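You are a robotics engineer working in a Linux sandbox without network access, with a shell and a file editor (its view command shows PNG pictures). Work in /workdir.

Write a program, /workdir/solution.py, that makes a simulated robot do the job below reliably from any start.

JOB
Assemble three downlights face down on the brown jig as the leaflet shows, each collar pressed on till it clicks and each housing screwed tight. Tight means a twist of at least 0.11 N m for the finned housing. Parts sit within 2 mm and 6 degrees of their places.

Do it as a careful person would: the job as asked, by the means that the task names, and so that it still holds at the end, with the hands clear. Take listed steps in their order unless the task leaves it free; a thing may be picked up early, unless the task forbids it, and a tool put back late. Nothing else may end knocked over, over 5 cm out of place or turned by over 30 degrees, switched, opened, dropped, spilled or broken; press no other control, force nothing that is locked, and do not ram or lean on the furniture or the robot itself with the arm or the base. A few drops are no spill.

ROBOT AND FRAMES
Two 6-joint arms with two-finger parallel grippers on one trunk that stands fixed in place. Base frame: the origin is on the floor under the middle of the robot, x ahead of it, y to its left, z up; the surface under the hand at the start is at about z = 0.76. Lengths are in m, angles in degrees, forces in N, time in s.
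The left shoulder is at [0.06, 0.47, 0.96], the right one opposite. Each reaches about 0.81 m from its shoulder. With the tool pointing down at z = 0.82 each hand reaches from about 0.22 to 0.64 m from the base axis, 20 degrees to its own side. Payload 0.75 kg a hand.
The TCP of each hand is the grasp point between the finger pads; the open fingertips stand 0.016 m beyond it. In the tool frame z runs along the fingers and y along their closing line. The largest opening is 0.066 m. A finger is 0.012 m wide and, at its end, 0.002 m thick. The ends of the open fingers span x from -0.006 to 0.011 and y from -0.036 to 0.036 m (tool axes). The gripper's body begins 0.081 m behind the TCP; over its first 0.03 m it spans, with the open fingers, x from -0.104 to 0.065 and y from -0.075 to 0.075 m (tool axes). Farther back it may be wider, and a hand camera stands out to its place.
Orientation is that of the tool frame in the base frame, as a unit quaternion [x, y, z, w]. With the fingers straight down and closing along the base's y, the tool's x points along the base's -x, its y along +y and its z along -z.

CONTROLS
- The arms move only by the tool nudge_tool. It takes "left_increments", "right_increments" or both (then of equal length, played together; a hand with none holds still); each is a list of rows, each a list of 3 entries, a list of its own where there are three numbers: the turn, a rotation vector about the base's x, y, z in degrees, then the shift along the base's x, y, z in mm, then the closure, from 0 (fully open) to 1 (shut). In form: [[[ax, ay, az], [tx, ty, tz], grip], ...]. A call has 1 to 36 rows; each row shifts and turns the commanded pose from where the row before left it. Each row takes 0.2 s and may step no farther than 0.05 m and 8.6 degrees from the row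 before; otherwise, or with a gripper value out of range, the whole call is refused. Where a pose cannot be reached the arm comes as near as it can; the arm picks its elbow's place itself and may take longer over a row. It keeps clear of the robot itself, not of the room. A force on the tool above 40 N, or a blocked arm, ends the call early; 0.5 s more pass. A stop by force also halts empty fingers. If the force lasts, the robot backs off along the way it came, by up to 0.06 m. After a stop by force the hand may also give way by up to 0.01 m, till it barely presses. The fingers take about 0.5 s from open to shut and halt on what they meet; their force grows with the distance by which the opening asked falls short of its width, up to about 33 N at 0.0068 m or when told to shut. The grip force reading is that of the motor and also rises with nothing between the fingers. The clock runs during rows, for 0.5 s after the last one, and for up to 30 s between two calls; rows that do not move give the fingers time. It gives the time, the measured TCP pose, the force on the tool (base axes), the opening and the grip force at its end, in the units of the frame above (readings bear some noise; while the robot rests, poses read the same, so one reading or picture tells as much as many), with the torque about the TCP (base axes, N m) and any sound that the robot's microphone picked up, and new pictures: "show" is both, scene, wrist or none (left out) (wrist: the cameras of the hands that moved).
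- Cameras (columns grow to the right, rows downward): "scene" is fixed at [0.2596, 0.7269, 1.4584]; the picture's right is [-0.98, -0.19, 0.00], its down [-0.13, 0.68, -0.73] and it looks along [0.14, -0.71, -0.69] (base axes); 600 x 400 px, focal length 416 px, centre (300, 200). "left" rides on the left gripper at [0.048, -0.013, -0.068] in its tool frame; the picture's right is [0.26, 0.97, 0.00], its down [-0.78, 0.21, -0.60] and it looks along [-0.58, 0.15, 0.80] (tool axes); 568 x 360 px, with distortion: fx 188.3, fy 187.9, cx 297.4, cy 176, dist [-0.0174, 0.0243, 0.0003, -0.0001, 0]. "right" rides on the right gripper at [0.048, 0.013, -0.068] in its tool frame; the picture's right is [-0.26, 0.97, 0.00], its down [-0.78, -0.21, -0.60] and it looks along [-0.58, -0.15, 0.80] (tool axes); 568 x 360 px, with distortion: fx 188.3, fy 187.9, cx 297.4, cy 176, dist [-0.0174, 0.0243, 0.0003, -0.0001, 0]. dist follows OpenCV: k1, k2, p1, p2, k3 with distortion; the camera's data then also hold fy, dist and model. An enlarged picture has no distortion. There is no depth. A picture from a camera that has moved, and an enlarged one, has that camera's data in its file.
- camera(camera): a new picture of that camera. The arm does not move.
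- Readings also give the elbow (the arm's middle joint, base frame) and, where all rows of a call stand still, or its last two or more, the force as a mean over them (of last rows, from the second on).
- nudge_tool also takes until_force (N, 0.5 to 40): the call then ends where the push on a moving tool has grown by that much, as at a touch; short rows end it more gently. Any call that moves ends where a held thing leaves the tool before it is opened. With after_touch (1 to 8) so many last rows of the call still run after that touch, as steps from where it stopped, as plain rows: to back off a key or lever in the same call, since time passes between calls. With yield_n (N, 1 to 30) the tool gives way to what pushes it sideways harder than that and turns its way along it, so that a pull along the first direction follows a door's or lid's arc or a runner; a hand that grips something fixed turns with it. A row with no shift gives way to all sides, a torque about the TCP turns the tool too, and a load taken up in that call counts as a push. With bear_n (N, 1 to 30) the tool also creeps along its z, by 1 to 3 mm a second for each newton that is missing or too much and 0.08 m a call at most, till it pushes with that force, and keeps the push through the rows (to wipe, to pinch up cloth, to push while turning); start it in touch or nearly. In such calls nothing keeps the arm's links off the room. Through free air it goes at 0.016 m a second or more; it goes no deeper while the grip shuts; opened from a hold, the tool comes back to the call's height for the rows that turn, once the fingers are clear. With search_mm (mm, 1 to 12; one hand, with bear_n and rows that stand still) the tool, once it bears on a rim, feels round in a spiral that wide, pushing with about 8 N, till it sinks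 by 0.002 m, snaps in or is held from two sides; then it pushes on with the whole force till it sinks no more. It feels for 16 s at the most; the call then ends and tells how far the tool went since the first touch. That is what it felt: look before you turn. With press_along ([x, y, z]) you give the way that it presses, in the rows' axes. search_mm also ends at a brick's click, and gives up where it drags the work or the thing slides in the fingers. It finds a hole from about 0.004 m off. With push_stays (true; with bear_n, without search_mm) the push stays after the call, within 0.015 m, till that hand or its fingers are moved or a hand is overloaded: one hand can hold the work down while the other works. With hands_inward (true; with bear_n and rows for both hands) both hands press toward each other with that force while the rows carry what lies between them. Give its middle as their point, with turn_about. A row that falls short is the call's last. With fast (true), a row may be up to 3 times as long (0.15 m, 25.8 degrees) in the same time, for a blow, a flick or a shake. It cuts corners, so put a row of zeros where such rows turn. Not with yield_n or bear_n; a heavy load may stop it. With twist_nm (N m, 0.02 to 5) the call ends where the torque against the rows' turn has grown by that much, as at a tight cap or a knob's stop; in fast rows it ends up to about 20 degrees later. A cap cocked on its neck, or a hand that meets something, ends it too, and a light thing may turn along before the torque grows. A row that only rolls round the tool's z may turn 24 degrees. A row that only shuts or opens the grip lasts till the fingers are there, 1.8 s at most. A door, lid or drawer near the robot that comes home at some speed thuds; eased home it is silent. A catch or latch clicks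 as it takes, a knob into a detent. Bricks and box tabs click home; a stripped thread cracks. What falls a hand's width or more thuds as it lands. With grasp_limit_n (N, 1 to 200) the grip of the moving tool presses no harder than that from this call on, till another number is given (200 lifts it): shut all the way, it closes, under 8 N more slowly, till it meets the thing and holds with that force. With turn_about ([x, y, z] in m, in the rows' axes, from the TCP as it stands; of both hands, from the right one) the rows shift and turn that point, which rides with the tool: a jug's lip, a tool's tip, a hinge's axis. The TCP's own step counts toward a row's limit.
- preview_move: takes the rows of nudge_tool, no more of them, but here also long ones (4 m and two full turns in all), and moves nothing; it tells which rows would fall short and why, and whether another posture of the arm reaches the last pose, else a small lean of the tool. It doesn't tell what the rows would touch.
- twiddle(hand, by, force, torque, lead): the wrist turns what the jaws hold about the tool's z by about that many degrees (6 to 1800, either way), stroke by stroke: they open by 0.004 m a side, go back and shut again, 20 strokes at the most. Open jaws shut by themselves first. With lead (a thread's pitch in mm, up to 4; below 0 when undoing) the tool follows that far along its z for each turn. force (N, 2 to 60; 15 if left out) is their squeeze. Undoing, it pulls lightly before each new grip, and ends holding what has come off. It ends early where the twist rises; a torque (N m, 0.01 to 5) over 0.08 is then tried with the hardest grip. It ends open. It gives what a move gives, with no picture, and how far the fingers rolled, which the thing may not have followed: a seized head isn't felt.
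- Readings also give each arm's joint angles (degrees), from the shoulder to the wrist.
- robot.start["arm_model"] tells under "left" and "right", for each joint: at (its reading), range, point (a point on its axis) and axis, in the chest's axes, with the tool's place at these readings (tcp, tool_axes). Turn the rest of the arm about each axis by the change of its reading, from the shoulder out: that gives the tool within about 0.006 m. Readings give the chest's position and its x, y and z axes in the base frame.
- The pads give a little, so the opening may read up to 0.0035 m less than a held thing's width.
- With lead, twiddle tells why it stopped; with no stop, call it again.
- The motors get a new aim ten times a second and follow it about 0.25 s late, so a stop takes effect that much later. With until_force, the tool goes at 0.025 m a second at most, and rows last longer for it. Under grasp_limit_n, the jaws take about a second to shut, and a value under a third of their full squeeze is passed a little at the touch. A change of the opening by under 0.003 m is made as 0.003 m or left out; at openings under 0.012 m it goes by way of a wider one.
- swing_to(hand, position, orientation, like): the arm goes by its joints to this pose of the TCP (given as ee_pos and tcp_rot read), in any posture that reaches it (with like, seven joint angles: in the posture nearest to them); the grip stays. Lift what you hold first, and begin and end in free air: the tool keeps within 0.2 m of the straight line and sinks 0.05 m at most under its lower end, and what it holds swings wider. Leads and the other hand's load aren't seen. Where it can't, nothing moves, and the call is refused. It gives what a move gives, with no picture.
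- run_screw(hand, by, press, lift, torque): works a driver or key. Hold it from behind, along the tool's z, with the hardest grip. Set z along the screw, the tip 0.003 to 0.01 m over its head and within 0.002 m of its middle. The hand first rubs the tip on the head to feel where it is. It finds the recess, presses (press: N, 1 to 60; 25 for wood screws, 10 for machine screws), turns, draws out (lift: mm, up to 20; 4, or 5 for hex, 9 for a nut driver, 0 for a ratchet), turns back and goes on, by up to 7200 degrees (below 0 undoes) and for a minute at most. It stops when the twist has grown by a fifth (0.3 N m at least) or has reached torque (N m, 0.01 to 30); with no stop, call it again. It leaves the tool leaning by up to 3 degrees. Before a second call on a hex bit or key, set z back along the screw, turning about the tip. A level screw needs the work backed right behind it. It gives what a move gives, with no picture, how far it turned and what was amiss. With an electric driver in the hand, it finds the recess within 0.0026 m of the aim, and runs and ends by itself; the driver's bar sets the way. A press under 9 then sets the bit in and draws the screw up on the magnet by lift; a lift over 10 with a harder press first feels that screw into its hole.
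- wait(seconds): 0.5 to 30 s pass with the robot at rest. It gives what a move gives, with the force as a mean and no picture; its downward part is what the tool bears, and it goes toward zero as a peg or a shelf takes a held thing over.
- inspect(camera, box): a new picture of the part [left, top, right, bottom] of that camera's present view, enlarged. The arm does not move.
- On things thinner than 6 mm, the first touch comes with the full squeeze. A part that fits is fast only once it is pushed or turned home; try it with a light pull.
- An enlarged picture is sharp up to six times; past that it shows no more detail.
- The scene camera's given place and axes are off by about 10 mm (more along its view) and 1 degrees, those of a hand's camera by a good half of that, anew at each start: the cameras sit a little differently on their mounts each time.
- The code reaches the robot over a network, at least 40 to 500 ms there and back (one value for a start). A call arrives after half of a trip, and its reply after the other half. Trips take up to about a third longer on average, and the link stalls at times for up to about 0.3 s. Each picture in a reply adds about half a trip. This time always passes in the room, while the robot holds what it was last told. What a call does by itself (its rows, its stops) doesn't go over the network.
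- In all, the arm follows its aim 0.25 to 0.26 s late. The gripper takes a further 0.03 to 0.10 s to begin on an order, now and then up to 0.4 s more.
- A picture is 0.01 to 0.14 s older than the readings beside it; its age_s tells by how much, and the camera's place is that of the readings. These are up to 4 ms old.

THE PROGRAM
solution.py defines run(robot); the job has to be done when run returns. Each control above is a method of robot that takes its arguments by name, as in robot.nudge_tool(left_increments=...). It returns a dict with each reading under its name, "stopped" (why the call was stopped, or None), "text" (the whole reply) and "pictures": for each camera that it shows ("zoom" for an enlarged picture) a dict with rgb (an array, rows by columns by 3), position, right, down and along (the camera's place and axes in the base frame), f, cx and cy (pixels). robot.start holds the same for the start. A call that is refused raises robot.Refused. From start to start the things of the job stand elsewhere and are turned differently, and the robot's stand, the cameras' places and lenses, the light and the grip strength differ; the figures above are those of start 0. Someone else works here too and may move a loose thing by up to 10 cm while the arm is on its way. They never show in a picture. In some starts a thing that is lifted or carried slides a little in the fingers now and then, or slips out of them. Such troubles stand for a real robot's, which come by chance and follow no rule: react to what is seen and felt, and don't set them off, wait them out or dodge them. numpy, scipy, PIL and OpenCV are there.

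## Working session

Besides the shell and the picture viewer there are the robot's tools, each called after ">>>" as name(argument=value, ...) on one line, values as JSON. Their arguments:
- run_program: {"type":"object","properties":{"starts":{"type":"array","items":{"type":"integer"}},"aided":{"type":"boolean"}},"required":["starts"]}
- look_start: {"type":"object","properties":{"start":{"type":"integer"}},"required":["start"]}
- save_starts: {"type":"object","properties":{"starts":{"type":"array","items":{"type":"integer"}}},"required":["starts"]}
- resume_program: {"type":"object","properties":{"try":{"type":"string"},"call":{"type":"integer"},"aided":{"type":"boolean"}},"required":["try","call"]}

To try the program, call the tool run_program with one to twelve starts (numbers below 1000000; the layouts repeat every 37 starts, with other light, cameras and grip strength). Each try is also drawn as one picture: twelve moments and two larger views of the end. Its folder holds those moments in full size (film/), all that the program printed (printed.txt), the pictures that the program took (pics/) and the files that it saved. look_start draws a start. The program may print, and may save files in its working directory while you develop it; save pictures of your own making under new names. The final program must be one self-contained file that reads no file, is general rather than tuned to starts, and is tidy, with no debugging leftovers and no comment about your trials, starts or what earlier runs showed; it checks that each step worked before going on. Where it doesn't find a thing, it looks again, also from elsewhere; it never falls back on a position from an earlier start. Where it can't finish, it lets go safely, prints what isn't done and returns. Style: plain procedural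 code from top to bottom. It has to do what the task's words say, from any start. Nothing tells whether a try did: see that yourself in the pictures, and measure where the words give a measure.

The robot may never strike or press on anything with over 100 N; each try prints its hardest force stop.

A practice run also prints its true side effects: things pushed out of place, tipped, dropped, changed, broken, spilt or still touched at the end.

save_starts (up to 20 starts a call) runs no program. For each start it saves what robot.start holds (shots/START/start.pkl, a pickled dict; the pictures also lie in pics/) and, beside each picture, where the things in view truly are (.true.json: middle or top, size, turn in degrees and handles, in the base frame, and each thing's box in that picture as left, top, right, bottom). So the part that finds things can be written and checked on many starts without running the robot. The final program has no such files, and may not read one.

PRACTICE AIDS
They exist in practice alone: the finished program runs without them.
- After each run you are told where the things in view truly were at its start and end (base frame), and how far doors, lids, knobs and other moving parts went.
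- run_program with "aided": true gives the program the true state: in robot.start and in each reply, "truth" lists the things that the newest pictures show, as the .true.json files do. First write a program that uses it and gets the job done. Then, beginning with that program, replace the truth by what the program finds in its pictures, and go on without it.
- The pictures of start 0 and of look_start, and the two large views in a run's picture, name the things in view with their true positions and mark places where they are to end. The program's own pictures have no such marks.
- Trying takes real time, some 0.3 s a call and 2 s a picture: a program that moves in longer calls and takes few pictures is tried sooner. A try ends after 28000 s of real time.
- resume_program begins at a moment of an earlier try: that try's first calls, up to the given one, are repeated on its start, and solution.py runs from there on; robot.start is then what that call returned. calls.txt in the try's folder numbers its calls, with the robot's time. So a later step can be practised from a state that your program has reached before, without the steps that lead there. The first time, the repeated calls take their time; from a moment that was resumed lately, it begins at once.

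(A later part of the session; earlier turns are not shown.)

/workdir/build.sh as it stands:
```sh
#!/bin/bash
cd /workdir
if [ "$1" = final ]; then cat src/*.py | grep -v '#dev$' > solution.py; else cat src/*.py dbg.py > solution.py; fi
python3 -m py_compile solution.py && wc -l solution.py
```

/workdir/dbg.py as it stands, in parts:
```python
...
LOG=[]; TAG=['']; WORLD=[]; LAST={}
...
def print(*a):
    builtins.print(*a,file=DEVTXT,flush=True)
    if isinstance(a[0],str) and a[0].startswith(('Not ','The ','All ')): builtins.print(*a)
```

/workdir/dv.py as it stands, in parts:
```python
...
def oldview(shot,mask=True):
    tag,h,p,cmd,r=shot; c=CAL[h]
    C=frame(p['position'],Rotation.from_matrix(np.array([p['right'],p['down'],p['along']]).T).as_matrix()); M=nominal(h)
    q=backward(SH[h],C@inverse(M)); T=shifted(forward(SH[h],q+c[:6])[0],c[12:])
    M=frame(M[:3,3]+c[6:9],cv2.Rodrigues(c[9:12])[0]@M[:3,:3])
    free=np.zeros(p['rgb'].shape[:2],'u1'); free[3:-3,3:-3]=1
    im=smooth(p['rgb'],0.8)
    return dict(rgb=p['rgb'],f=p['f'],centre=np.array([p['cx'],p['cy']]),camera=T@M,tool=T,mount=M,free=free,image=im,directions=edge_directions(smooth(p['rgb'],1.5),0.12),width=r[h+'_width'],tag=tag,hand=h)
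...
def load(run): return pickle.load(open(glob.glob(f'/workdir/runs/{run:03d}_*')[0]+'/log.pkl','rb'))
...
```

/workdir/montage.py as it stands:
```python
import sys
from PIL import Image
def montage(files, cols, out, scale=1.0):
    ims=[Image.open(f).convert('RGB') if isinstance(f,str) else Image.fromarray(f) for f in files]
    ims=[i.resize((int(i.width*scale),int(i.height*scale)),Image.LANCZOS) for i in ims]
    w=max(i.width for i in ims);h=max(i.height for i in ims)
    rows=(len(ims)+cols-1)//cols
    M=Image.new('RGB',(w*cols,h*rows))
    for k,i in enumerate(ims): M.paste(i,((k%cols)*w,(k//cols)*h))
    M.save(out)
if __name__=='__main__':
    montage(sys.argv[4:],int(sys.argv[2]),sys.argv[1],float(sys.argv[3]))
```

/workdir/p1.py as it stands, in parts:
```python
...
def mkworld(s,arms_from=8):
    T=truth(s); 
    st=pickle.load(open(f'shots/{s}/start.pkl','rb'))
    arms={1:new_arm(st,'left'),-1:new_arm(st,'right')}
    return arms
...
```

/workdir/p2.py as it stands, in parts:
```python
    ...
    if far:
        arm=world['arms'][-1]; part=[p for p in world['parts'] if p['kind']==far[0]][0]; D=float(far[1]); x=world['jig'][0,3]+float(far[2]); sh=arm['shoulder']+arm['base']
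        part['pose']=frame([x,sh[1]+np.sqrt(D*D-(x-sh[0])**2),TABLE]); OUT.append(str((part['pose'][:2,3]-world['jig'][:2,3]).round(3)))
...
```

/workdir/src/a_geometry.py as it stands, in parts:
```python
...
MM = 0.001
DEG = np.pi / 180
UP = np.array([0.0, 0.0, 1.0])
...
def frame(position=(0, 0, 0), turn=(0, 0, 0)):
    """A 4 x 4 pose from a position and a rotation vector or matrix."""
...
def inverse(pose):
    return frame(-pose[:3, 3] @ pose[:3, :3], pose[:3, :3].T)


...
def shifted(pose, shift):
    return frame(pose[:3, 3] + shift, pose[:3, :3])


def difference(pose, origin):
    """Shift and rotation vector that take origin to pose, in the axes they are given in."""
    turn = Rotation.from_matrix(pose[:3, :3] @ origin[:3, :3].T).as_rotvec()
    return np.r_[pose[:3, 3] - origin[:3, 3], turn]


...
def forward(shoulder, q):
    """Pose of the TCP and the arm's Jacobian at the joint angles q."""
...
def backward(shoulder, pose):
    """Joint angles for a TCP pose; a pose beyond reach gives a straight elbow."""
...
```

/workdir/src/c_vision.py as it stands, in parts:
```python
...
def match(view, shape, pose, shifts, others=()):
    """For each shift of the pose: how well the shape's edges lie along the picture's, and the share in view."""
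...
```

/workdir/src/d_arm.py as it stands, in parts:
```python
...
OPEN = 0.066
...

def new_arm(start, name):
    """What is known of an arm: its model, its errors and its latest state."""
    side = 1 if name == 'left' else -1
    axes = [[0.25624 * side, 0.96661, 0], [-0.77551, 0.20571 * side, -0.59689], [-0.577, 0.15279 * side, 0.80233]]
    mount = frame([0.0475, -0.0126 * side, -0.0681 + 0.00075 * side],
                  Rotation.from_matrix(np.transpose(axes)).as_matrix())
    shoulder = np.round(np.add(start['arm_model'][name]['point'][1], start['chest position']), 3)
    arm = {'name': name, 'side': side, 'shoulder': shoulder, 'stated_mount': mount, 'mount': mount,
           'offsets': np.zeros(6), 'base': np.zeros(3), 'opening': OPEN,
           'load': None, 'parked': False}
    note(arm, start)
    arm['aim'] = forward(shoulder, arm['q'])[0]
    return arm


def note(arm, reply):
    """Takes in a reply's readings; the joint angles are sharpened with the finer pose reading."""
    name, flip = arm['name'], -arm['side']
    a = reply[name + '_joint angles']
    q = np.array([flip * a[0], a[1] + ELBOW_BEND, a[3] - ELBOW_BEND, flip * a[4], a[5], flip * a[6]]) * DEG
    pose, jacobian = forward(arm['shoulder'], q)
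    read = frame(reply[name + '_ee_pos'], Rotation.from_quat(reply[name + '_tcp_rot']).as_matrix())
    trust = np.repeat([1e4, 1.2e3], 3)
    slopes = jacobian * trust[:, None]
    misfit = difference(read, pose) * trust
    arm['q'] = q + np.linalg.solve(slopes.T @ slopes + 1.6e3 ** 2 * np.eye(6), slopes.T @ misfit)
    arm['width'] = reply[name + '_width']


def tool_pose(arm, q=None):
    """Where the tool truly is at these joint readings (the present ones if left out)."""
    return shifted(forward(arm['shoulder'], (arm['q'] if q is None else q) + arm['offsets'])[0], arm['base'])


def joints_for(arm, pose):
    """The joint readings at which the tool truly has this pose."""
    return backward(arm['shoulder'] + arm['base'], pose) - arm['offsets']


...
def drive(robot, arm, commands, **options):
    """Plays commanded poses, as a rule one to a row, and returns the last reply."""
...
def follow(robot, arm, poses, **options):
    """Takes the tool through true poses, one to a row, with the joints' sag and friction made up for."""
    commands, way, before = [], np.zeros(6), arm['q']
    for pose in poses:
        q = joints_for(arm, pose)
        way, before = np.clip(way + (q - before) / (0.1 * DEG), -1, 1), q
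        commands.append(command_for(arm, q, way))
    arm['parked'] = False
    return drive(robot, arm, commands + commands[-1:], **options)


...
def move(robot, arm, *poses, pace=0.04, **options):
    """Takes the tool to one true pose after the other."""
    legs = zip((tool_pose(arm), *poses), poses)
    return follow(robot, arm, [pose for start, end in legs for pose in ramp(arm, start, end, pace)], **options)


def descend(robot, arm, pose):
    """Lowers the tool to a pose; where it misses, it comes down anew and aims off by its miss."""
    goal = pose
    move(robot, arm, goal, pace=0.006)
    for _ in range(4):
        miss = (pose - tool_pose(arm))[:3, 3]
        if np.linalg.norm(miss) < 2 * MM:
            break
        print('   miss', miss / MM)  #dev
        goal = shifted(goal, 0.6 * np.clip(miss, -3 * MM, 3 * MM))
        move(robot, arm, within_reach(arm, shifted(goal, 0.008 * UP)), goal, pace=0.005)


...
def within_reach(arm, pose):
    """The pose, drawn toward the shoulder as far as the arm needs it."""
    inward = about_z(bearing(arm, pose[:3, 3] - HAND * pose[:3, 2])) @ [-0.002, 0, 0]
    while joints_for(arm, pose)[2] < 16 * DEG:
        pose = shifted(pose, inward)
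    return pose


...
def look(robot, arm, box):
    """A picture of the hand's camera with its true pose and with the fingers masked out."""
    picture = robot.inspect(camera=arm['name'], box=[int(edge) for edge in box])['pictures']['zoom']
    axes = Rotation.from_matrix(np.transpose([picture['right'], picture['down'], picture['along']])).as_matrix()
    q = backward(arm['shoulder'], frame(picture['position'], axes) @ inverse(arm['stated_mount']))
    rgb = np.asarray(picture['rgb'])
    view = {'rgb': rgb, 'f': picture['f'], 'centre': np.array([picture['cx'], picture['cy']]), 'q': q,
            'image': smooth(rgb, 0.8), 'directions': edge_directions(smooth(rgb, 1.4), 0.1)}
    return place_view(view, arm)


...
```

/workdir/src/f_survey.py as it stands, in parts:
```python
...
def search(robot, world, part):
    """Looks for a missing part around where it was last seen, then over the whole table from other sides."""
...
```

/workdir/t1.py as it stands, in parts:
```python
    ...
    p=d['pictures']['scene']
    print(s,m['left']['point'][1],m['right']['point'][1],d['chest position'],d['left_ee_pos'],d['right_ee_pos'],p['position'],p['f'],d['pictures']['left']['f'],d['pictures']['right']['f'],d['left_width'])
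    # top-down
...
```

>>> run_program(starts=[10,13,3,7], aided=true)

```text
start 10: the program ran to its end; ended at 1398 s after 703 calls; force stops 0; side effects: none; picture: runs/034_start10/film.png
truly, at the start (base frame, m): trim ring middle [0.333, 0.337, 0.766], turned 169.0 degrees; small bowl middle [0.35, 0.528, 0.773], turned 28.0 degrees; led module middle [0.316, -0.082, 0.765], turned -71.0 degrees; trim ring middle [0.331, 0.217, 0.766], turned -145.0 degrees; small bowl middle [0.337, 0.448, 0.773], turned -8.0 degrees; spot lens middle [0.259, 0.101, 0.765], turned 125.0 degrees; led module middle [0.503, -0.118, 0.765], turned -6.0 degrees; trim ring middle [0.53, 0.308, 0.766], turned -71.0 degrees; small bowl middle [0.435, 0.425, 0.773], turned 152.0 degrees; led module middle [0.617, -0.004, 0.765], turned 145.0 degrees; small collar middle [0.537, -0.313, 0.771], turned -78.0 degrees; finned housing middle [0.404, -0.359, 0.791], turned 105.0 degrees; small collar middle [0.38, -0.078, 0.771], turned -149.0 degrees; finned housing middle [0.357, -0.255, 0.791], turned -123.0 degrees; small collar middle [0.371, -0.013, 0.771], turned 10.0 degrees; finned housing middle [0.598, -0.087, 0.791], turned -90.0 degrees
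truly, at the end (base frame, m): trim ring middle [0.47, 0.074, 0.778], turned 90.0 degrees; small bowl middle [0.47, 0.19, 0.788], turned -14.0 degrees; trim ring middle [0.47, -0.04, 0.778], turned -89.0 degrees; small bowl middle [0.47, -0.04, 0.788], turned -93.0 degrees; led module middle [0.47, 0.075, 0.817], turned -11.0 degrees; trim ring middle [0.47, 0.19, 0.778], turned -90.0 degrees; small bowl middle [0.47, 0.075, 0.788], turned 116.0 degrees; finned housing middle [0.47, 0.19, 0.806], turned -7.0 degrees; small collar middle [0.47, 0.19, 0.805], turned -80.0 degrees; finned housing middle [0.47, -0.04, 0.806], turned 67.0 degrees; small collar middle [0.47, 0.075, 0.805], turned 11.0 degrees; finned housing middle [0.47, 0.074, 0.806], turned 110.0 degrees
All three downlights are assembled.

start 13: the program ran to its end; ended at 1468 s after 757 calls; force stops 0; side effects: none; picture: runs/034_start13/film.png
truly, at the start (base frame, m): trim ring middle [0.351, 0.164, 0.766], turned -65.0 degrees; small bowl middle [0.313, 0.05, 0.773], turned 167.0 degrees; spot lens middle [0.455, 0.149, 0.765], turned 122.0 degrees; led module middle [0.623, -0.198, 0.765], turned -159.0 degrees; trim ring middle [0.445, 0.308, 0.766], turned 14.0 degrees; small bowl middle [0.421, 0.412, 0.773], turned -32.0 degrees; spot lens middle [0.319, -0.154, 0.765], turned -112.0 degrees; led module middle [0.38, -0.144, 0.765], turned -15.0 degrees; trim ring middle [0.569, 0.311, 0.766], turned -178.0 degrees; small bowl middle [0.661, 0.346, 0.773], turned 8.0 degrees; led module middle [0.49, -0.326, 0.765], turned -13.0 degrees; small collar middle [0.288, -0.493, 0.771], turned -177.0 degrees; finned housing middle [0.319, -0.36, 0.791], turned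 142.0 degrees; small collar middle [0.391, -0.266, 0.771], turned 27.0 degrees; finned housing middle [0.743, -0.366, 0.791], turned 101.0 degrees; small collar middle [0.57, -0.301, 0.771], turned -149.0 degrees
truly, at the end (base frame, m): trim ring middle [0.52, -0.19, 0.778], turned -90.0 degrees; small bowl middle [0.52, -0.19, 0.788], turned 138.0 degrees; trim ring middle [0.52, -0.075, 0.778], turned -89.0 degrees; small bowl middle [0.52, -0.075, 0.788], turned -96.0 degrees; spot lens middle [0.52, -0.189, 0.804], turned -128.0 degrees; led module middle [0.52, -0.075, 0.817], turned 5.0 degrees; trim ring middle [0.52, 0.04, 0.778], turned 91.0 degrees; small bowl middle [0.52, 0.04, 0.788], turned -12.0 degrees; led module middle [0.52, -0.19, 0.817], turned -4.0 degrees; finned housing middle [0.52, 0.04, 0.806], turned 23.0 degrees; small collar middle [0.52, -0.19, 0.805], turned 26.0 degrees; finned housing middle [0.52, -0.19, 0.806], turned -19.0 degrees; small collar middle [0.52, -0.075, 0.805], turned -127.0 degrees; finned housing middle [0.52, -0.075, 0.806], turned -103.0 degrees; wide downlight housing middle [0.709, 0.522, 0.777], turned -90.0 degrees
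The part is LOST housing 0.0425 [ 0.43 -0.46  0.89] t=895.6 call=500 cpu=104
All three downlights are assembled.

start 3: the program ran to its end; ended at 1448 s after 721 calls; force stops 0; side effects: none; picture: runs/034_start3/film.png
truly, at the start (base frame, m): trim ring middle [0.317, 0.157, 0.766], turned 82.0 degrees; small bowl middle [0.536, 0.165, 0.773], turned -80.0 degrees; led module middle [0.665, -0.129, 0.765], turned -8.0 degrees; trim ring middle [0.33, 0.035, 0.766], turned -166.0 degrees; small bowl middle [0.605, 0.163, 0.773], turned 84.0 degrees; spot lens middle [0.299, -0.225, 0.765], turned 174.0 degrees; led module middle [0.513, -0.297, 0.765], turned 75.0 degrees; trim ring middle [0.573, 0.265, 0.766], turned -173.0 degrees; small bowl middle [0.466, 0.353, 0.773], turned 76.0 degrees; led module middle [0.596, -0.402, 0.765], turned -141.0 degrees; small collar middle [0.327, -0.338, 0.771], turned 119.0 degrees; finned housing middle [0.673, -0.47, 0.791], turned -33.0 degrees; small collar middle [0.64, -0.205, 0.771], turned -4.0 degrees; finned housing middle [0.43, -0.451, 0.791], turned -73.0 degrees; small collar middle [0.394, -0.216, 0.771], turned -23.0 degrees; finned housing middle [0.41, -0.34, 0.791], turned -19.0 degrees
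truly, at the end (base frame, m): trim ring middle [0.52, -0.075, 0.778], turned 91.0 degrees; small bowl middle [0.52, 0.04, 0.788], turned -92.0 degrees; led module middle [0.52, 0.04, 0.817], turned 11.0 degrees; trim ring middle [0.52, -0.191, 0.778], turned -89.0 degrees; small bowl middle [0.52, -0.075, 0.788], turned 28.0 degrees; spot lens middle [0.519, -0.191, 0.804], turned 147.0 degrees; trim ring middle [0.52, 0.04, 0.778], turned 91.0 degrees; small collar middle [0.52, -0.075, 0.805], turned -158.0 degrees; finned housing middle [0.52, -0.191, 0.806], turned 178.0 degrees; finned housing middle [0.52, 0.04, 0.806], turned -172.0 degrees; small collar middle [0.52, -0.191, 0.805], turned -39.0 degrees; finned housing middle [0.52, -0.075, 0.806], turned -178.0 degrees; wide downlight housing middle [0.709, 0.522, 0.777], turned -90.0 degrees
All three downlights are assembled.

start 7: the program ran to its end; ended at 1456 s after 721 calls; force stops 0; side effects: none; picture: runs/034_start7/film.png
truly, at the start (base frame, m): trim ring middle [0.342, -0.021, 0.766], turned 5.0 degrees; small bowl middle [0.394, 0.167, 0.773], turned -147.0 degrees; led module middle [0.665, -0.147, 0.765], turned 160.0 degrees; trim ring middle [0.437, 0.272, 0.766], turned 123.0 degrees; small bowl middle [0.522, 0.375, 0.773], turned 40.0 degrees; led module middle [0.409, 0.066, 0.765], turned 129.0 degrees; trim ring middle [0.569, 0.208, 0.766], turned -68.0 degrees; small bowl middle [0.422, 0.436, 0.773], turned -61.0 degrees; spot lens middle [0.375, -0.196, 0.765], turned -61.0 degrees; led module middle [0.436, -0.047, 0.765], turned -85.0 degrees; small collar middle [0.397, -0.256, 0.771], turned 127.0 degrees; finned housing middle [0.333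, -0.483, 0.791], turned -130.0 degrees; small collar middle [0.508, -0.456, 0.771], turned -97.0 degrees; finned housing middle [0.522, -0.364, 0.791], turned 11.0 degrees; small collar middle [0.618, -0.286, 0.771], turned 98.0 degrees; finned housing middle [0.719, -0.218, 0.791], turned 91.0 degrees
truly, at the end (base frame, m): trim ring middle [0.52, -0.19, 0.778], turned -89.0 degrees; small bowl middle [0.52, -0.19, 0.788], turned 162.0 degrees; trim ring middle [0.52, -0.075, 0.778], turned 90.0 degrees; led module middle [0.52, -0.074, 0.817], turned 109.0 degrees; trim ring middle [0.52, 0.04, 0.778], turned -90.0 degrees; small bowl middle [0.52, -0.075, 0.788], turned -140.0 degrees; spot lens middle [0.52, -0.19, 0.804], turned -72.0 degrees; led module middle [0.521, -0.189, 0.817], turned -67.0 degrees; small collar middle [0.52, -0.19, 0.805], turned 127.0 degrees; finned housing middle [0.52, 0.04, 0.806], turned 129.0 degrees; small collar middle [0.52, 0.039, 0.805], turned -18.0 degrees; finned housing middle [0.52, -0.075, 0.806], turned -139.0 degrees; finned housing middle [0.52, -0.19, 0.806], turned -118.0 degrees
All three downlights are assembled.
```

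```bash
cd /workdir && cat > st.py <<'E'
"""st.py run: compact digest of dev.txt"""
import re,glob,sys,numpy as np
def vec(s): return np.array([float(x) for x in s.split()])
for f in sorted(glob.glob(f'runs/{int(sys.argv[1]):03d}_*/dev.txt')):
    out=[]; odd=[]; found=[]
    for l in open(f):
        m=re.match(r'(ring|bowl|lens|collar|led|housing) \[.*?\] (\w+) (\S+) \[(.*?)\] (\S+)',l)
        if m: out.append(f" {m[1][:3]}:{m[2][0]}{vec(m[4])[2]:.0f}"+('' if m[5]=='None' else '>')); last=l
        elif l.startswith('found'): found.append(float(l.split()[2]))
        elif l.startswith('   down'): out[-1]+='d'
        elif l.startswith('   miss'): out[-1]+='m'
        elif 'LOOSE' in l: out[-1]+='L'
        elif l.startswith('   press'): out[-1]+='p'
        elif l.startswith('   tight'): out[-1]+='T'+l.split()[2]
        elif l.startswith('   after'):
            o=float(re.search(r'off (\S+)',l)[1])
            if o>1.0: out[-1]+=f'[{o}]'
        elif l.startswith('The') or 'REFUSED' in l or 'Not' in l: out[-1:]=[(out[-1] if out else '')+' !'+l.strip()[:40]+'!']
        elif 'STOPPED' in l and 'torque' not in l and 'twist' not in l and 'left the tool' not in l: out[-1:]=[(out[-1] if out else '')+' S:'+l.strip()[8:70]]
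        elif 'HEARD' in l and not re.search('snap|click',l): out[-1]+=' H:'+l.strip()[12:50]
    print(f.split('/')[1],f'found {len(found)}',''.join(out),last.split()[-1])
E
python3 st.py 34
```

```text
034_start10 found 19  hou:r27> rin:l0d rin:l0L rin:l0d rin:l21d bow:l0d bow:l8d bow:l0> bow:r8d len:l0d len:l8d len:r8mmmmdL col:l8dp col:r8dp col:r0> col:l0dp led:r8d led:r8> led:l15mmd led:r46>mL led:l0d hou:l8dT904 hou:r0> hou:l0dT903 hou:r8dT907 cpu=110
034_start13 found 20  rin:l15d rin:l8> rin:r0d rin:l8> rin:r15L rin:l8> rin:r15d bow:r8d bow:l15d bow:l0> bow:r15d len:r0d len:l15d len:r21mmmd col:r0dp col:r15dp col:r0> col:l15dp led:r0d led:r15d led:r15> led:l15d hou:r15 !The part is LOST housing 0.0425 [ 0.43 -! hou:r15mdT909 hou:r0> hou:l15mmdT903 hou:r36> hou:r0dT907 cpu=115
034_start3 found 19  rin:r0d rin:l15d rin:l0>L rin:r15LdLdLd bow:l15d bow:l0> bow:r0d bow:l15> bow:r8d len:r0d len:r8dL len:l32ddddd len:l21d col:r0dp col:r8dp col:r21> col:l15dp led:r0d led:r8mmd led:r32mmmmd hou:r8dT906 hou:r0> hou:l21mdT903 hou:r15dT906 cpu=121
034_start7 found 18  rin:r0d rin:l15d rin:l0> rin:r8d len:l40>m bow:l15d bow:l0> bow:r0d bow:l0> bow:r8d len:r0Ld len:r8dL len:r0>m len:l15d col:r0dp col:r8mmdp col:r0> col:l15mdp led:r0md led:r21dd led:r32d hou:r15dT915 hou:r0> hou:l21mdT904 hou:r40>m hou:r0dT907 cpu=115
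```

View /workdir/runs/034_start7/film.png

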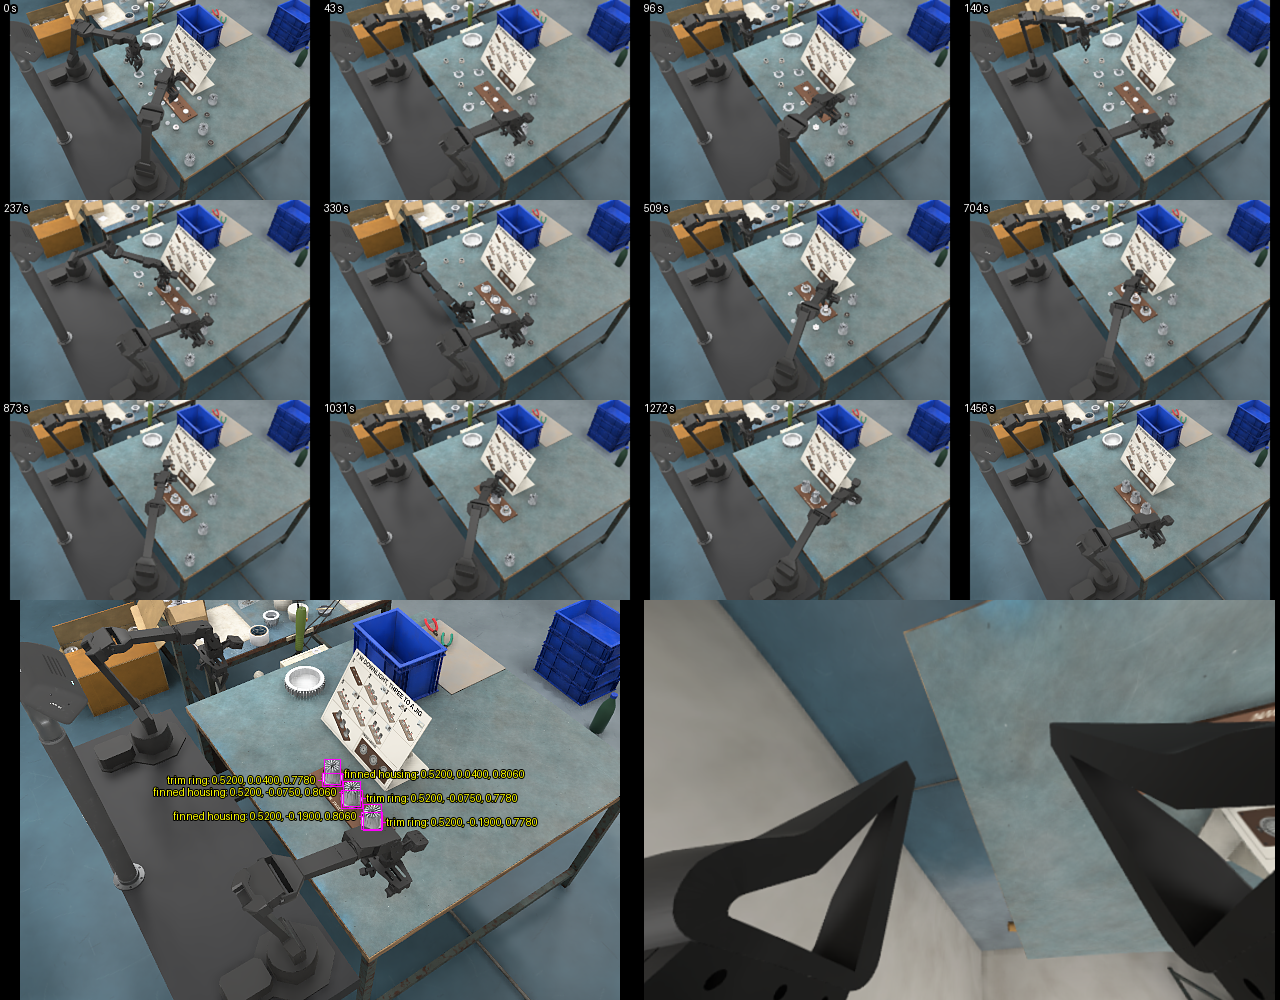

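```bash
cd /workdir && cat > seg.py <<'E'
"""seg.py run start index...: prints the carries with these indices (from 0)"""
import re,sys
segs=[[]]
for l in open(f'runs/{int(sys.argv[1]):03d}_start{sys.argv[2]}/dev.txt'):
    if re.match(r'(ring|bowl|lens|collar|led|housing) \[',l): segs.append([])
    segs[-1].append(re.sub(r'\s+',' ',l.strip()))
for k in sys.argv[3:]: print('\n'.join(l[:170] for l in segs[int(k)+1] if not l.startswith('base') or ' 0.[0-4]' in l)); print()
E
python3 seg.py 34 3 2 3 11; python3 seg.py 34 10 11
```

```text
ring [0.32 0.17 0.76] left 7.8 [-50. -60. 0.] [ 0.31 -0. 0.76] t=241.3 call=129 cpu=55
fetch ring 0.09 [3.9 0.18 0.11 0.01 0.02 1.03]
fetch LOOSE ring 0.1 [ 2.74 -5.3 1.84 -14.63 20.65 0.64]
found ring 0.77 [0.3 0.11 0.76]

ring [0.3 0.11 0.76] right 4.8 [60. 60. 15.] None t=263.3 call=143 cpu=57
fetch ring 0.79 [ 1.55 -0.34 0.38 -0. -0.03 -0.14]
fetch ring 0.85 [-0.05 -0.34 -0.31 -0.03 0.02 0. ]
width 0.0484 [0.28 0.82 0.9 0.1 0.01 0.07]
held ring 0.65 [ 0.55 0.82 0.13 0.49 -0.09 -0.74]
held ring 0.73 [ 0.11 0.3 -0.02 0.08 0.04 -0.1 ]
aim [-0.18 -1.61 15.23]
held ring 0.41 [-0.14 -2.33 -1.31 -0.64 -0.21 -0.07]
held LOOSE ring 0.76 [-0.42 -1.14 -0.04 -8.46 2.86 -0.92]
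down [1.75 0.65 4.85] off 9.8 rin(522,-73,9-37,t8,y94)
held ring 0.71 [ 0.31 0.27 0.14 0.09 -0.12 0.15]
aim [ 3.06 0.47 18.92]
held ring 0.51 [-0.29 -2.52 -1.03 0.4 -0.84 0.64]
held LOOSE ring 0.49 [ 0.44 -1.99 0.5 -7.5 0.6 1.29]
down [ 2.22 -1.57 5.93] off 6.9 rin(523,-74,14-36,t5,y95)
held ring 0.46 [ 0.16 0.44 0.46 -0.55 0.39 -0.62]
held LOOSE ring 0.72 [ 0.4 2.21 1.1 -6.38 3.27 4.3 ]
aim [ 6.77 0.59 22.36]
held ring 0.77 [ 0.29 0.23 0.07 0.3 -0.09 0.07]
down [-0.91 -0.51 0.11] off 0.3 rin(519,-75,12-26,t0,y90)
after ring 0.84 [ 0.51 -0.32 -0.05 0.1 -0.08 -0.34]
after [ 0.51 -0.32 -0.05] off 0.0 rin(520,-75,12-25,t0,y90)

lens [0.62 0.08 0.76] left 10.1 [-40. -30. 32.] None t=534.3 call=286 cpu=85
fetch lens 0.94 [ 0.25 0.08 0.01 -0.01 -0.14 -0. ]
fetch lens 0.93 [ 0.13 0.08 -0.07 0.05 -0.03 0. ]
width 0.0252 [ 0.07 -0.61 -0.1 -0.3 0.12 0.01]
held lens 0.88 [ 0.18 0.12 1.13 -0.08 0.22 -0.01]
held lens 0.84 [-1.15 0.17 -0.71 0.11 0.1 -0. ]
aim [ 0.41 0.41 11.47]
held lens 0.84 [-0.54 -0.05 -1.18 0.01 -0.2 0. ]
down [1.43 0.02 2.07] off 2.3 rin(520,40,12-25,t0,y89) bow(520,40,15-41,t0) len(521,40,39-50,t1)
held lens 0.86 [-1.23 0. -0.55 0.21 -0. 0. ]
aim [ 2.72 -0.28 12.17]
held lens 0.84 [-1.03 -0.07 -0.88 0.04 -0.01 -0. ]
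down [ 1.34 -1.07 2.09] off 2.2 rin(520,39,12-25,t0,y90) bow(520,39,15-41,t0) len(520,39,39-50,t1)
held lens 0.85 [-1.17 -0.04 -0.83 0.08 -0.04 0. ]
aim [ 3.41 -2.68 12.49]
held lens 0.74 [-1.11 -0.09 -0.47 0.15 0.01 -0.01]
down [0.13 0.4 1.94] off 2.1 rin(520,40,12-25,t0,y90) bow(520,40,15-41,t0) len(519,40,39-50,t1)
held lens 0.86 [-1.08 0.22 -0.74 0.11 -0.12 0. ]
aim [ 2.31 -1.28 12.86]
held lens 0.82 [-0.76 -0.05 -1.18 0.08 -0. 0. ]
down [ 0.58 -0.89 2.43] off 2.7 rin(520,40,12-25,t0,y89) bow(520,40,15-41,t0) len(520,39,39-50,t1)
held lens 0.88 [-1.36 -0.11 -0.85 0.08 -0.09 0. ]
aim [ 3.28 -2.42 13.2 ]
held lens 0.78 [-1.16 -0.18 -0.88 0.32 0.35 0. ]
down [-0.52 0.71 3.19] off 3.2 rin(521,40,12-25,t0,y90) bow(521,40,15-41,t0) len(519,41,41-51,t0)
held lens 0.89 [-0.95 0.61 -0.94 0.14 -0.03 0. ]
set down [-0.28 -0.32 0.08]

lens [0.32 0.07 0.76] right 1.4 [60. 50. 8.] None t=501.7 call=278 cpu=71
fetch lens 0.91 [-0.31 0.23 0.62 0.04 0.06 -0. ]
fetch lens 0.93 [-0.23 -0.17 0.2 0. 0.05 -0. ]
miss [1.77 1.96 3.48]
miss [-1.4 -0.95 -2.87]
miss [1.06 0.39 3.63]
miss [-1.35 -1.2 -3.25]
width 0.0251 [-1.18 -1.42 -2.29 -0.52 0.09 0.04]
held lens 0.85 [-0.44 -0.37 -0.23 0.03 -0.01 0. ]
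held lens 0.8 [-0.35 0.24 -0.37 -0.07 0.08 -0. ]
aim [-1.25 -2.03 9.01]
held lens 0.84 [-0.3 0.24 -0.16 0.23 -0.05 0. ]
down [0.62 0.34 0.97] off 1.1 rin(470,-40,12-25,t0,y-89) bow(470,-40,15-41,t0) len(470,-40,39-50,t0)
after lens 0.72 [ 1.06 -0.8 0.01 0.1 0.04 0. ]
after LOOSE lens 0.58 [ -1.29 -2.33 4.07 12.48 -11.75 -0.28]
after [ 1.06 -0.8 0.01] off 0.0 rin(470,-39,12-25,t0,y-91) bow(470,-40,15-41,t0) len(471,-40,38-49,t0)
```

```bash
cd /workdir && cat > q10.py <<'E'
from dv import *
for s in range(0,20):
    st=pickle.load(open(f'shots/{s}/start.pkl','rb')); row=[]
    for h in('left','right'):
        arm=new_arm(st,h); p=st['pictures'][h]
        C=frame(p['position'],Rotation.from_matrix(np.transpose([p['right'],p['down'],p['along']])).as_matrix())
        M=inverse(forward(arm['shoulder'],arm['q'])[0])@C
        row+=[(difference(M,arm['stated_mount'])/np.repeat([MM,DEG],3)).round(1),round(p['f'],1)]
    print(s,*row)
print(p['position'],p['right'],st['left_ee_pos'],st['left_tcp_rot'],st['left_joint angles'],[k for k in p])
E
python3 q10.py
```

```text
0 [ 0.6 -0.5 -0.3  0.1 -0.1 -0.1] 188.3 [ 0.1 -0.  -0.1 -0.  -0.1  0. ] 188.3
1 [-0.5  0.3 -0.  -0.   0.   0. ] 188.3 [ 0.3  0.5  0.1  0.  -0.   0. ] 188.3
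2 [ 0.5 -0.4 -0.1 -0.1 -0.   0. ] 188.3 [ 0.  -0.3 -0.1 -0.   0.   0. ] 188.3
3 [ 1.2 -0.5  0.5 -0.1 -0.1  0. ] 188.3 [-0.   0.   0.5 -0.1 -0.   0. ] 188.3
4 [-0.7 -0.3 -0.1  0.  -0.1 -0.2] 188.3 [-0.2  0.1  0.  -0.  -0.  -0. ] 188.3
5 [ 0.6  0.2  0.   0.  -0.   0.1] 188.3 [ 0.1 -0.3  0.   0.  -0.1  0.1] 188.3
6 [-0.1  0.2 -0.1  0.1  0.  -0. ] 188.3 [ 0.2 -0.1  0.3  0.1  0.   0.1] 188.3
7 [ 0.1  0.6  0.  -0.   0.1  0. ] 188.3 [0.4 0.1 0.3 0.  0.1 0.1] 188.3
8 [ 0.5 -0.5  0.2  0.   0.  -0. ] 188.3 [-0.1  0.1  0.1  0.  -0.   0. ] 188.3
9 [ 0.5  0.1  0.   0.  -0.1 -0. ] 188.3 [ 0.2 -0.1  0.2  0.1 -0.1 -0. ] 188.3
10 [ 0.1  0.2 -0.4 -0.1  0.1 -0. ] 188.3 [ 0.4  0.2  0.1 -0.1  0.  -0. ] 188.3
11 [-0.4  0.2 -0.4 -0.1  0.   0.1] 188.3 [-0.1  0.2  0.2 -0.   0.   0.1] 188.3
12 [-0.   0.4 -0.2  0.  -0.1 -0.1] 188.3 [ 0.2  0.1  0.3  0.1 -0.   0. ] 188.3
13 [ 0.3 -0.2  0.3  0.   0.1 -0. ] 188.3 [-0.   0.   0.3  0.   0.   0. ] 188.3
14 [ 0.5 -0.  -0.1 -0.  -0.1  0.1] 188.3 [-0.1 -0.1  0.4  0.  -0.1  0.1] 188.3
15 [ 0.1 -0.5 -0.1 -0.  -0.  -0. ] 188.3 [-0.2  0.2  0.3 -0.   0.   0. ] 188.3
16 [ 0.4  0.5 -0.1 -0.  -0.  -0.1] 188.3 [ 0.3 -0.1 -0.1  0.   0.  -0. ] 188.3
17 [-1.4 -0.1  1.5 -0.1  0.  -0.1] 188.3 [-0.1  0.1  0.2 -0.1 -0.   0. ] 188.3
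18 [-0.4 -0.1  0.1 -0.  -0.  -0.1] 188.3 [-0.2  0.1  0.3 -0.   0.  -0. ] 188.3
19 [-0.1  0.  -0.1  0.   0.1  0.1] 188.3 [ 0.1  0.2  0.3 -0.   0.1  0.2] 188.3
[ 0.3   -0.047  1.07 ] [ 0.253  0.967 -0.017] [0.3716, 0.3306, 1.088] [0.001, 1.0, 0.003, -0.008] [24.1, -2.7, 0.0, 87.8, 0.1, 95.8, 23.9] ['position', 'right', 'down', 'along', 'f', 'cx', 'cy', 'fy', 'dist', 'model', 'age_s', 'rgb']
```

```bash
cd /workdir && python3 - <<'E'
p='src/d_arm.py'; s=open(p).read()
a=s.index('def new_arm('); b=s.index('def note(')
s=s[:a]+'''def stated_camera(picture):
    """The pose that a picture states for its camera."""
    axes = np.transpose([picture['right'], picture['down'], picture['along']])
    return frame(picture['position'], Rotation.from_matrix(axes).as_matrix())


def new_arm(start, name):
    """What is known of an arm: its model, its errors and its latest state."""
    shoulder = np.round(np.add(start['arm_model'][name]['point'][1], start['chest position']), 3)
    arm = {'name': name, 'side': 1 if name == 'left' else -1, 'shoulder': shoulder, 'offsets': np.zeros(6),
           'base': np.zeros(3), 'opening': OPEN, 'load': None, 'parked': False}
    note(arm, start)
    arm['aim'] = tool_pose(arm)
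    arm['mount'] = arm['stated mount'] = inverse(tool_pose(arm)) @ stated_camera(start['pictures'][name])
    return arm


'''+s[b:]
s=s.replace("""    axes = Rotation.from_matrix(np.transpose([picture['right'], picture['down'], picture['along']])).as_matrix()
    q = backward(arm['shoulder'], frame(picture['position'], axes) @ inverse(arm['stated_mount']))
""","""    q = backward(arm['shoulder'], stated_camera(picture) @ inverse(arm['stated mount']))
    LOG.append(('look', arm['name'], q, arm['q']))  #dev
""")
s=s.replace("""    return drive(robot, arm, commands + commands[-1:], **options)
""","""    before = arm['q']  #dev
    reply = drive(robot, arm, commands + commands[-1:], **options)
    LOG.append(('follow', arm['name'], np.array([before] + [joints_for(arm, p) for p in poses]), way, arm['q'], bool(reply['stopped']), arm['load'] and arm['load']['kind'], __import__('sys')._getframe(2).f_code.co_name, __import__('sys')._getframe(2).f_lineno))  #dev
    return reply
""")
s=s.replace("""        move(robot, arm, within_reach(arm, shifted(goal, 0.008 * UP)), goal, pace=0.005)
""","""        move(robot, arm, within_reach(arm, shifted(goal, 0.008 * UP)), pace=0.005)
        move(robot, arm, goal, pace=0.005)
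""")
open(p,'w').write(s)
E
sed -i "s/stated_mount/stated mount/g" src/e_calibration.py; grep -n "stated" src/*.py | cut -c1-140; ./build.sh
```

```text
src/d_arm.py:8:def stated_camera(picture):
src/d_arm.py:21:    arm['mount'] = arm['stated mount'] = inverse(tool_pose(arm)) @ stated_camera(start['pictures'][name])
src/d_arm.py:201:    q = backward(arm['shoulder'], stated_camera(picture) @ inverse(arm['stated mount']))
src/e_calibration.py:63:    stated = arm['stated mount']
src/e_calibration.py:69:        arm['mount'] = frame(stated[:3, 3] + x[9:12], cv2.Rodrigues(x[12:])[0] @ stated[:3, :3])
src/e_calibration.py:120:    print(arm['name'], len(sightings), misfits.round(1), arm['offsets'] / DEG, arm['base'] / MM, difference(arm['mo
1520 solution.py
```

>>> run_program(starts=[0,5,17,6], aided=true)

```text
start 0: the program ran to its end; ended at 1409 s after 712 calls; force stops 0; side effects: none; picture: runs/035_start0/film.png
truly, at the start (base frame, m): trim ring middle [0.274, 0.132, 0.766], turned 2.0 degrees; small bowl middle [0.388, 0.307, 0.773], turned 72.0 degrees; led module middle [0.393, -0.308, 0.765], turned -129.0 degrees; trim ring middle [0.394, 0.181, 0.766], turned 84.0 degrees; small bowl middle [0.303, 0.323, 0.773], turned -97.0 degrees; spot lens middle [0.356, -0.027, 0.765], turned 72.0 degrees; led module middle [0.556, -0.003, 0.765], turned 162.0 degrees; trim ring middle [0.523, 0.19, 0.766], turned 23.0 degrees; small bowl middle [0.413, 0.399, 0.773], turned 155.0 degrees; led module middle [0.245, -0.182, 0.765], turned 13.0 degrees; small collar middle [0.301, -0.214, 0.771], turned -90.0 degrees; finned housing middle [0.272, -0.425, 0.791], turned -164.0 degrees; small collar middle [0.654, -0.243, 0.771], turned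 -178.0 degrees; finned housing middle [0.395, -0.432, 0.791], turned -118.0 degrees; small collar middle [0.593, -0.132, 0.771], turned 137.0 degrees; finned housing middle [0.497, -0.366, 0.791], turned -47.0 degrees
truly, at the end (base frame, m): trim ring middle [0.47, -0.075, 0.778], turned -89.0 degrees; small bowl middle [0.47, 0.04, 0.788], turned 41.0 degrees; trim ring middle [0.47, 0.04, 0.778], turned 91.0 degrees; small bowl middle [0.47, -0.075, 0.788], turned -160.0 degrees; spot lens middle [0.47, -0.191, 0.804], turned 40.0 degrees; trim ring middle [0.47, -0.191, 0.778], turned -90.0 degrees; small bowl middle [0.47, -0.19, 0.788], turned 74.0 degrees; finned housing middle [0.47, -0.191, 0.806], turned 37.0 degrees; finned housing middle [0.47, 0.04, 0.806], turned 122.0 degrees; small collar middle [0.47, -0.075, 0.805], turned 145.0 degrees; finned housing middle [0.47, -0.075, 0.806], turned 164.0 degrees; wide downlight housing middle [0.659, 0.522, 0.777], turned -90.0 degrees
All three downlights are assembled.

start 5: the program ran to its end; ended at 1300 s after 718 calls; force stops 0; side effects: none; picture: runs/035_start5/film.png
truly, at the start (base frame, m): trim ring middle [0.351, 0.099, 0.766], turned -58.0 degrees; small bowl middle [0.351, 0.314, 0.773], turned -14.0 degrees; spot lens middle [0.381, -0.066, 0.765], turned -168.0 degrees; led module middle [0.411, -0.209, 0.765], turned -65.0 degrees; trim ring middle [0.474, 0.195, 0.766], turned -90.0 degrees; small bowl middle [0.432, 0.381, 0.773], turned 126.0 degrees; led module middle [0.316, -0.353, 0.765], turned -43.0 degrees; trim ring middle [0.586, 0.134, 0.766], turned 109.0 degrees; small bowl middle [0.331, 0.208, 0.773], turned 10.0 degrees; small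 collar middle [0.42, -0.007, 0.771], turned -86.0 degrees; finned housing middle [0.326, -0.442, 0.791], turned 114.0 degrees; small collar middle [0.65, -0.338, 0.771], turned -45.0 degrees; finned housing middle [0.426, -0.427, 0.791], turned 43.0 degrees; small collar middle [0.58, -0.333, 0.771], turned 147.0 degrees; finned housing middle [0.629, -0.444, 0.791], turned -110.0 degrees
truly, at the end (base frame, m): trim ring middle [0.52, -0.19, 0.778], turned -91.0 degrees; small bowl middle [0.52, -0.19, 0.788], turned -76.0 degrees; spot lens middle [0.519, -0.19, 0.804], turned 170.0 degrees; led module middle [0.52, -0.076, 0.817], turned -64.0 degrees; trim ring middle [0.52, 0.04, 0.778], turned -90.0 degrees; small bowl middle [0.52, 0.04, 0.788], turned 148.0 degrees; trim ring middle [0.521, -0.075, 0.778], turned 90.0 degrees; small bowl middle [0.52, -0.075, 0.788], turned -21.0 degrees; small collar middle [0.52, -0.075, 0.805], turned -98.0 degrees; finned housing middle [0.52, -0.19, 0.806], turned -47.0 degrees; finned housing middle [0.52, 0.04, 0.806], turned -67.0 degrees; small collar middle [0.52, -0.19, 0.805], turned 166.0 degrees; finned housing middle [0.521, -0.075, 0.806], turned 110.0 degrees; wide downlight housing middle [0.709, 0.522, 0.777], turned -90.0 degrees
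All three downlights are assembled.

start 17: the program ran to its end; ended at 1331 s after 679 calls; force stops 0; side effects: none; picture: runs/035_start17/film.png
truly, at the start (base frame, m): trim ring middle [0.294, 0.285, 0.766], turned -90.0 degrees; small bowl middle [0.296, 0.471, 0.773], turned -84.0 degrees; spot lens middle [0.301, 0.014, 0.765], turned -56.0 degrees; led module middle [0.573, -0.215, 0.765], turned -122.0 degrees; trim ring middle [0.414, 0.263, 0.766], turned -74.0 degrees; small bowl middle [0.295, 0.381, 0.773], turned 43.0 degrees; led module middle [0.239, 0.092, 0.765], turned 72.0 degrees; trim ring middle [0.537, 0.246, 0.766], turned -85.0 degrees; small bowl middle [0.442, 0.417, 0.773], turned 30.0 degrees; spot lens middle [0.336, 0.166, 0.765], turned 141.0 degrees; led module middle [0.374, -0.212, 0.765], turned 158.0 degrees; small collar middle [0.252, -0.174, 0.771], turned 17.0 degrees; finned housing middle [0.302, -0.387, 0.791], turned 96.0 degrees; small collar middle [0.477, -0.354, 0.771], turned 43.0 degrees; finned housing middle [0.394, -0.309, 0.791], turned -80.0 degrees; small collar middle [0.522, -0.272, 0.771], turned 173.0 degrees
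truly, at the end (base frame, m): trim ring middle [0.47, -0.025, 0.778], turned -90.0 degrees; small bowl middle [0.47, -0.025, 0.788], turned 153.0 degrees; trim ring middle [0.47, 0.091, 0.778], turned -91.0 degrees; small bowl middle [0.47, -0.14, 0.788], turned -10.0 degrees; led module middle [0.471, 0.09, 0.817], turned 89.0 degrees; trim ring middle [0.47, -0.14, 0.778], turned -90.0 degrees; small bowl middle [0.47, 0.09, 0.788], turned -2.0 degrees; led module middle [0.47, -0.14, 0.817], turned 155.0 degrees; small collar middle [0.47, 0.09, 0.805], turned 33.0 degrees; finned housing middle [0.47, 0.091, 0.806], turned -24.0 degrees; small collar middle [0.47, -0.025, 0.805], turned 69.0 degrees; finned housing middle [0.47, -0.14, 0.806], turned 111.0 degrees; small collar middle [0.47, -0.14, 0.805], turned -167.0 degrees; finned housing middle [0.47, -0.025, 0.806], turned -149.0 degrees; wide downlight housing middle [0.659, 0.572, 0.777], turned -90.0 degrees
All three downlights are assembled.

start 6: the program ran to its end; ended at 1283 s after 720 calls; force stops 0; side effects: none; picture: runs/035_start6/film.png
truly, at the start (base frame, m): trim ring middle [0.362, 0.223, 0.766], turned -92.0 degrees; small bowl middle [0.434, 0.025, 0.773], turned 127.0 degrees; spot lens middle [0.379, -0.041, 0.765], turned 85.0 degrees; led module middle [0.393, -0.226, 0.765], turned 174.0 degrees; trim ring middle [0.45, 0.188, 0.766], turned -92.0 degrees; small bowl middle [0.471, 0.327, 0.773], turned 135.0 degrees; led module middle [0.33, -0.504, 0.765], turned 152.0 degrees; trim ring middle [0.569, 0.138, 0.766], turned -177.0 degrees; small bowl middle [0.618, 0.37, 0.773], turned -75.0 degrees; led module middle [0.388, -0.467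, 0.765], turned -62.0 degrees; small collar middle [0.529, -0.456, 0.771], turned -77.0 degrees; finned housing middle [0.354, -0.348, 0.791], turned -73.0 degrees; small collar middle [0.395, -0.167, 0.771], turned -123.0 degrees; finned housing middle [0.493, -0.373, 0.791], turned -97.0 degrees; small collar middle [0.68, -0.362, 0.771], turned 121.0 degrees; finned housing middle [0.669, -0.165, 0.791], turned 4.0 degrees
truly, at the end (base frame, m): trim ring middle [0.52, -0.191, 0.778], turned -90.0 degrees; small bowl middle [0.52, -0.075, 0.788], turned 119.0 degrees; spot lens middle [0.52, -0.19, 0.804], turned 65.0 degrees; led module middle [0.521, -0.075, 0.817], turned -135.0 degrees; trim ring middle [0.52, 0.04, 0.778], turned -90.0 degrees; trim ring middle [0.52, -0.075, 0.778], turned 90.0 degrees; small bowl middle [0.52, 0.04, 0.788], turned -109.0 degrees; finned housing middle [0.52, 0.04, 0.806], turned 167.0 degrees; small collar middle [0.52, -0.19, 0.805], turned -134.0 degrees; finned housing middle [0.52, -0.075, 0.806], turned 117.0 degrees; small collar middle [0.52, 0.04, 0.805], turned -170.0 degrees; finned housing middle [0.52, -0.191, 0.806], turned 155.0 degrees
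All three downlights are assembled.
```

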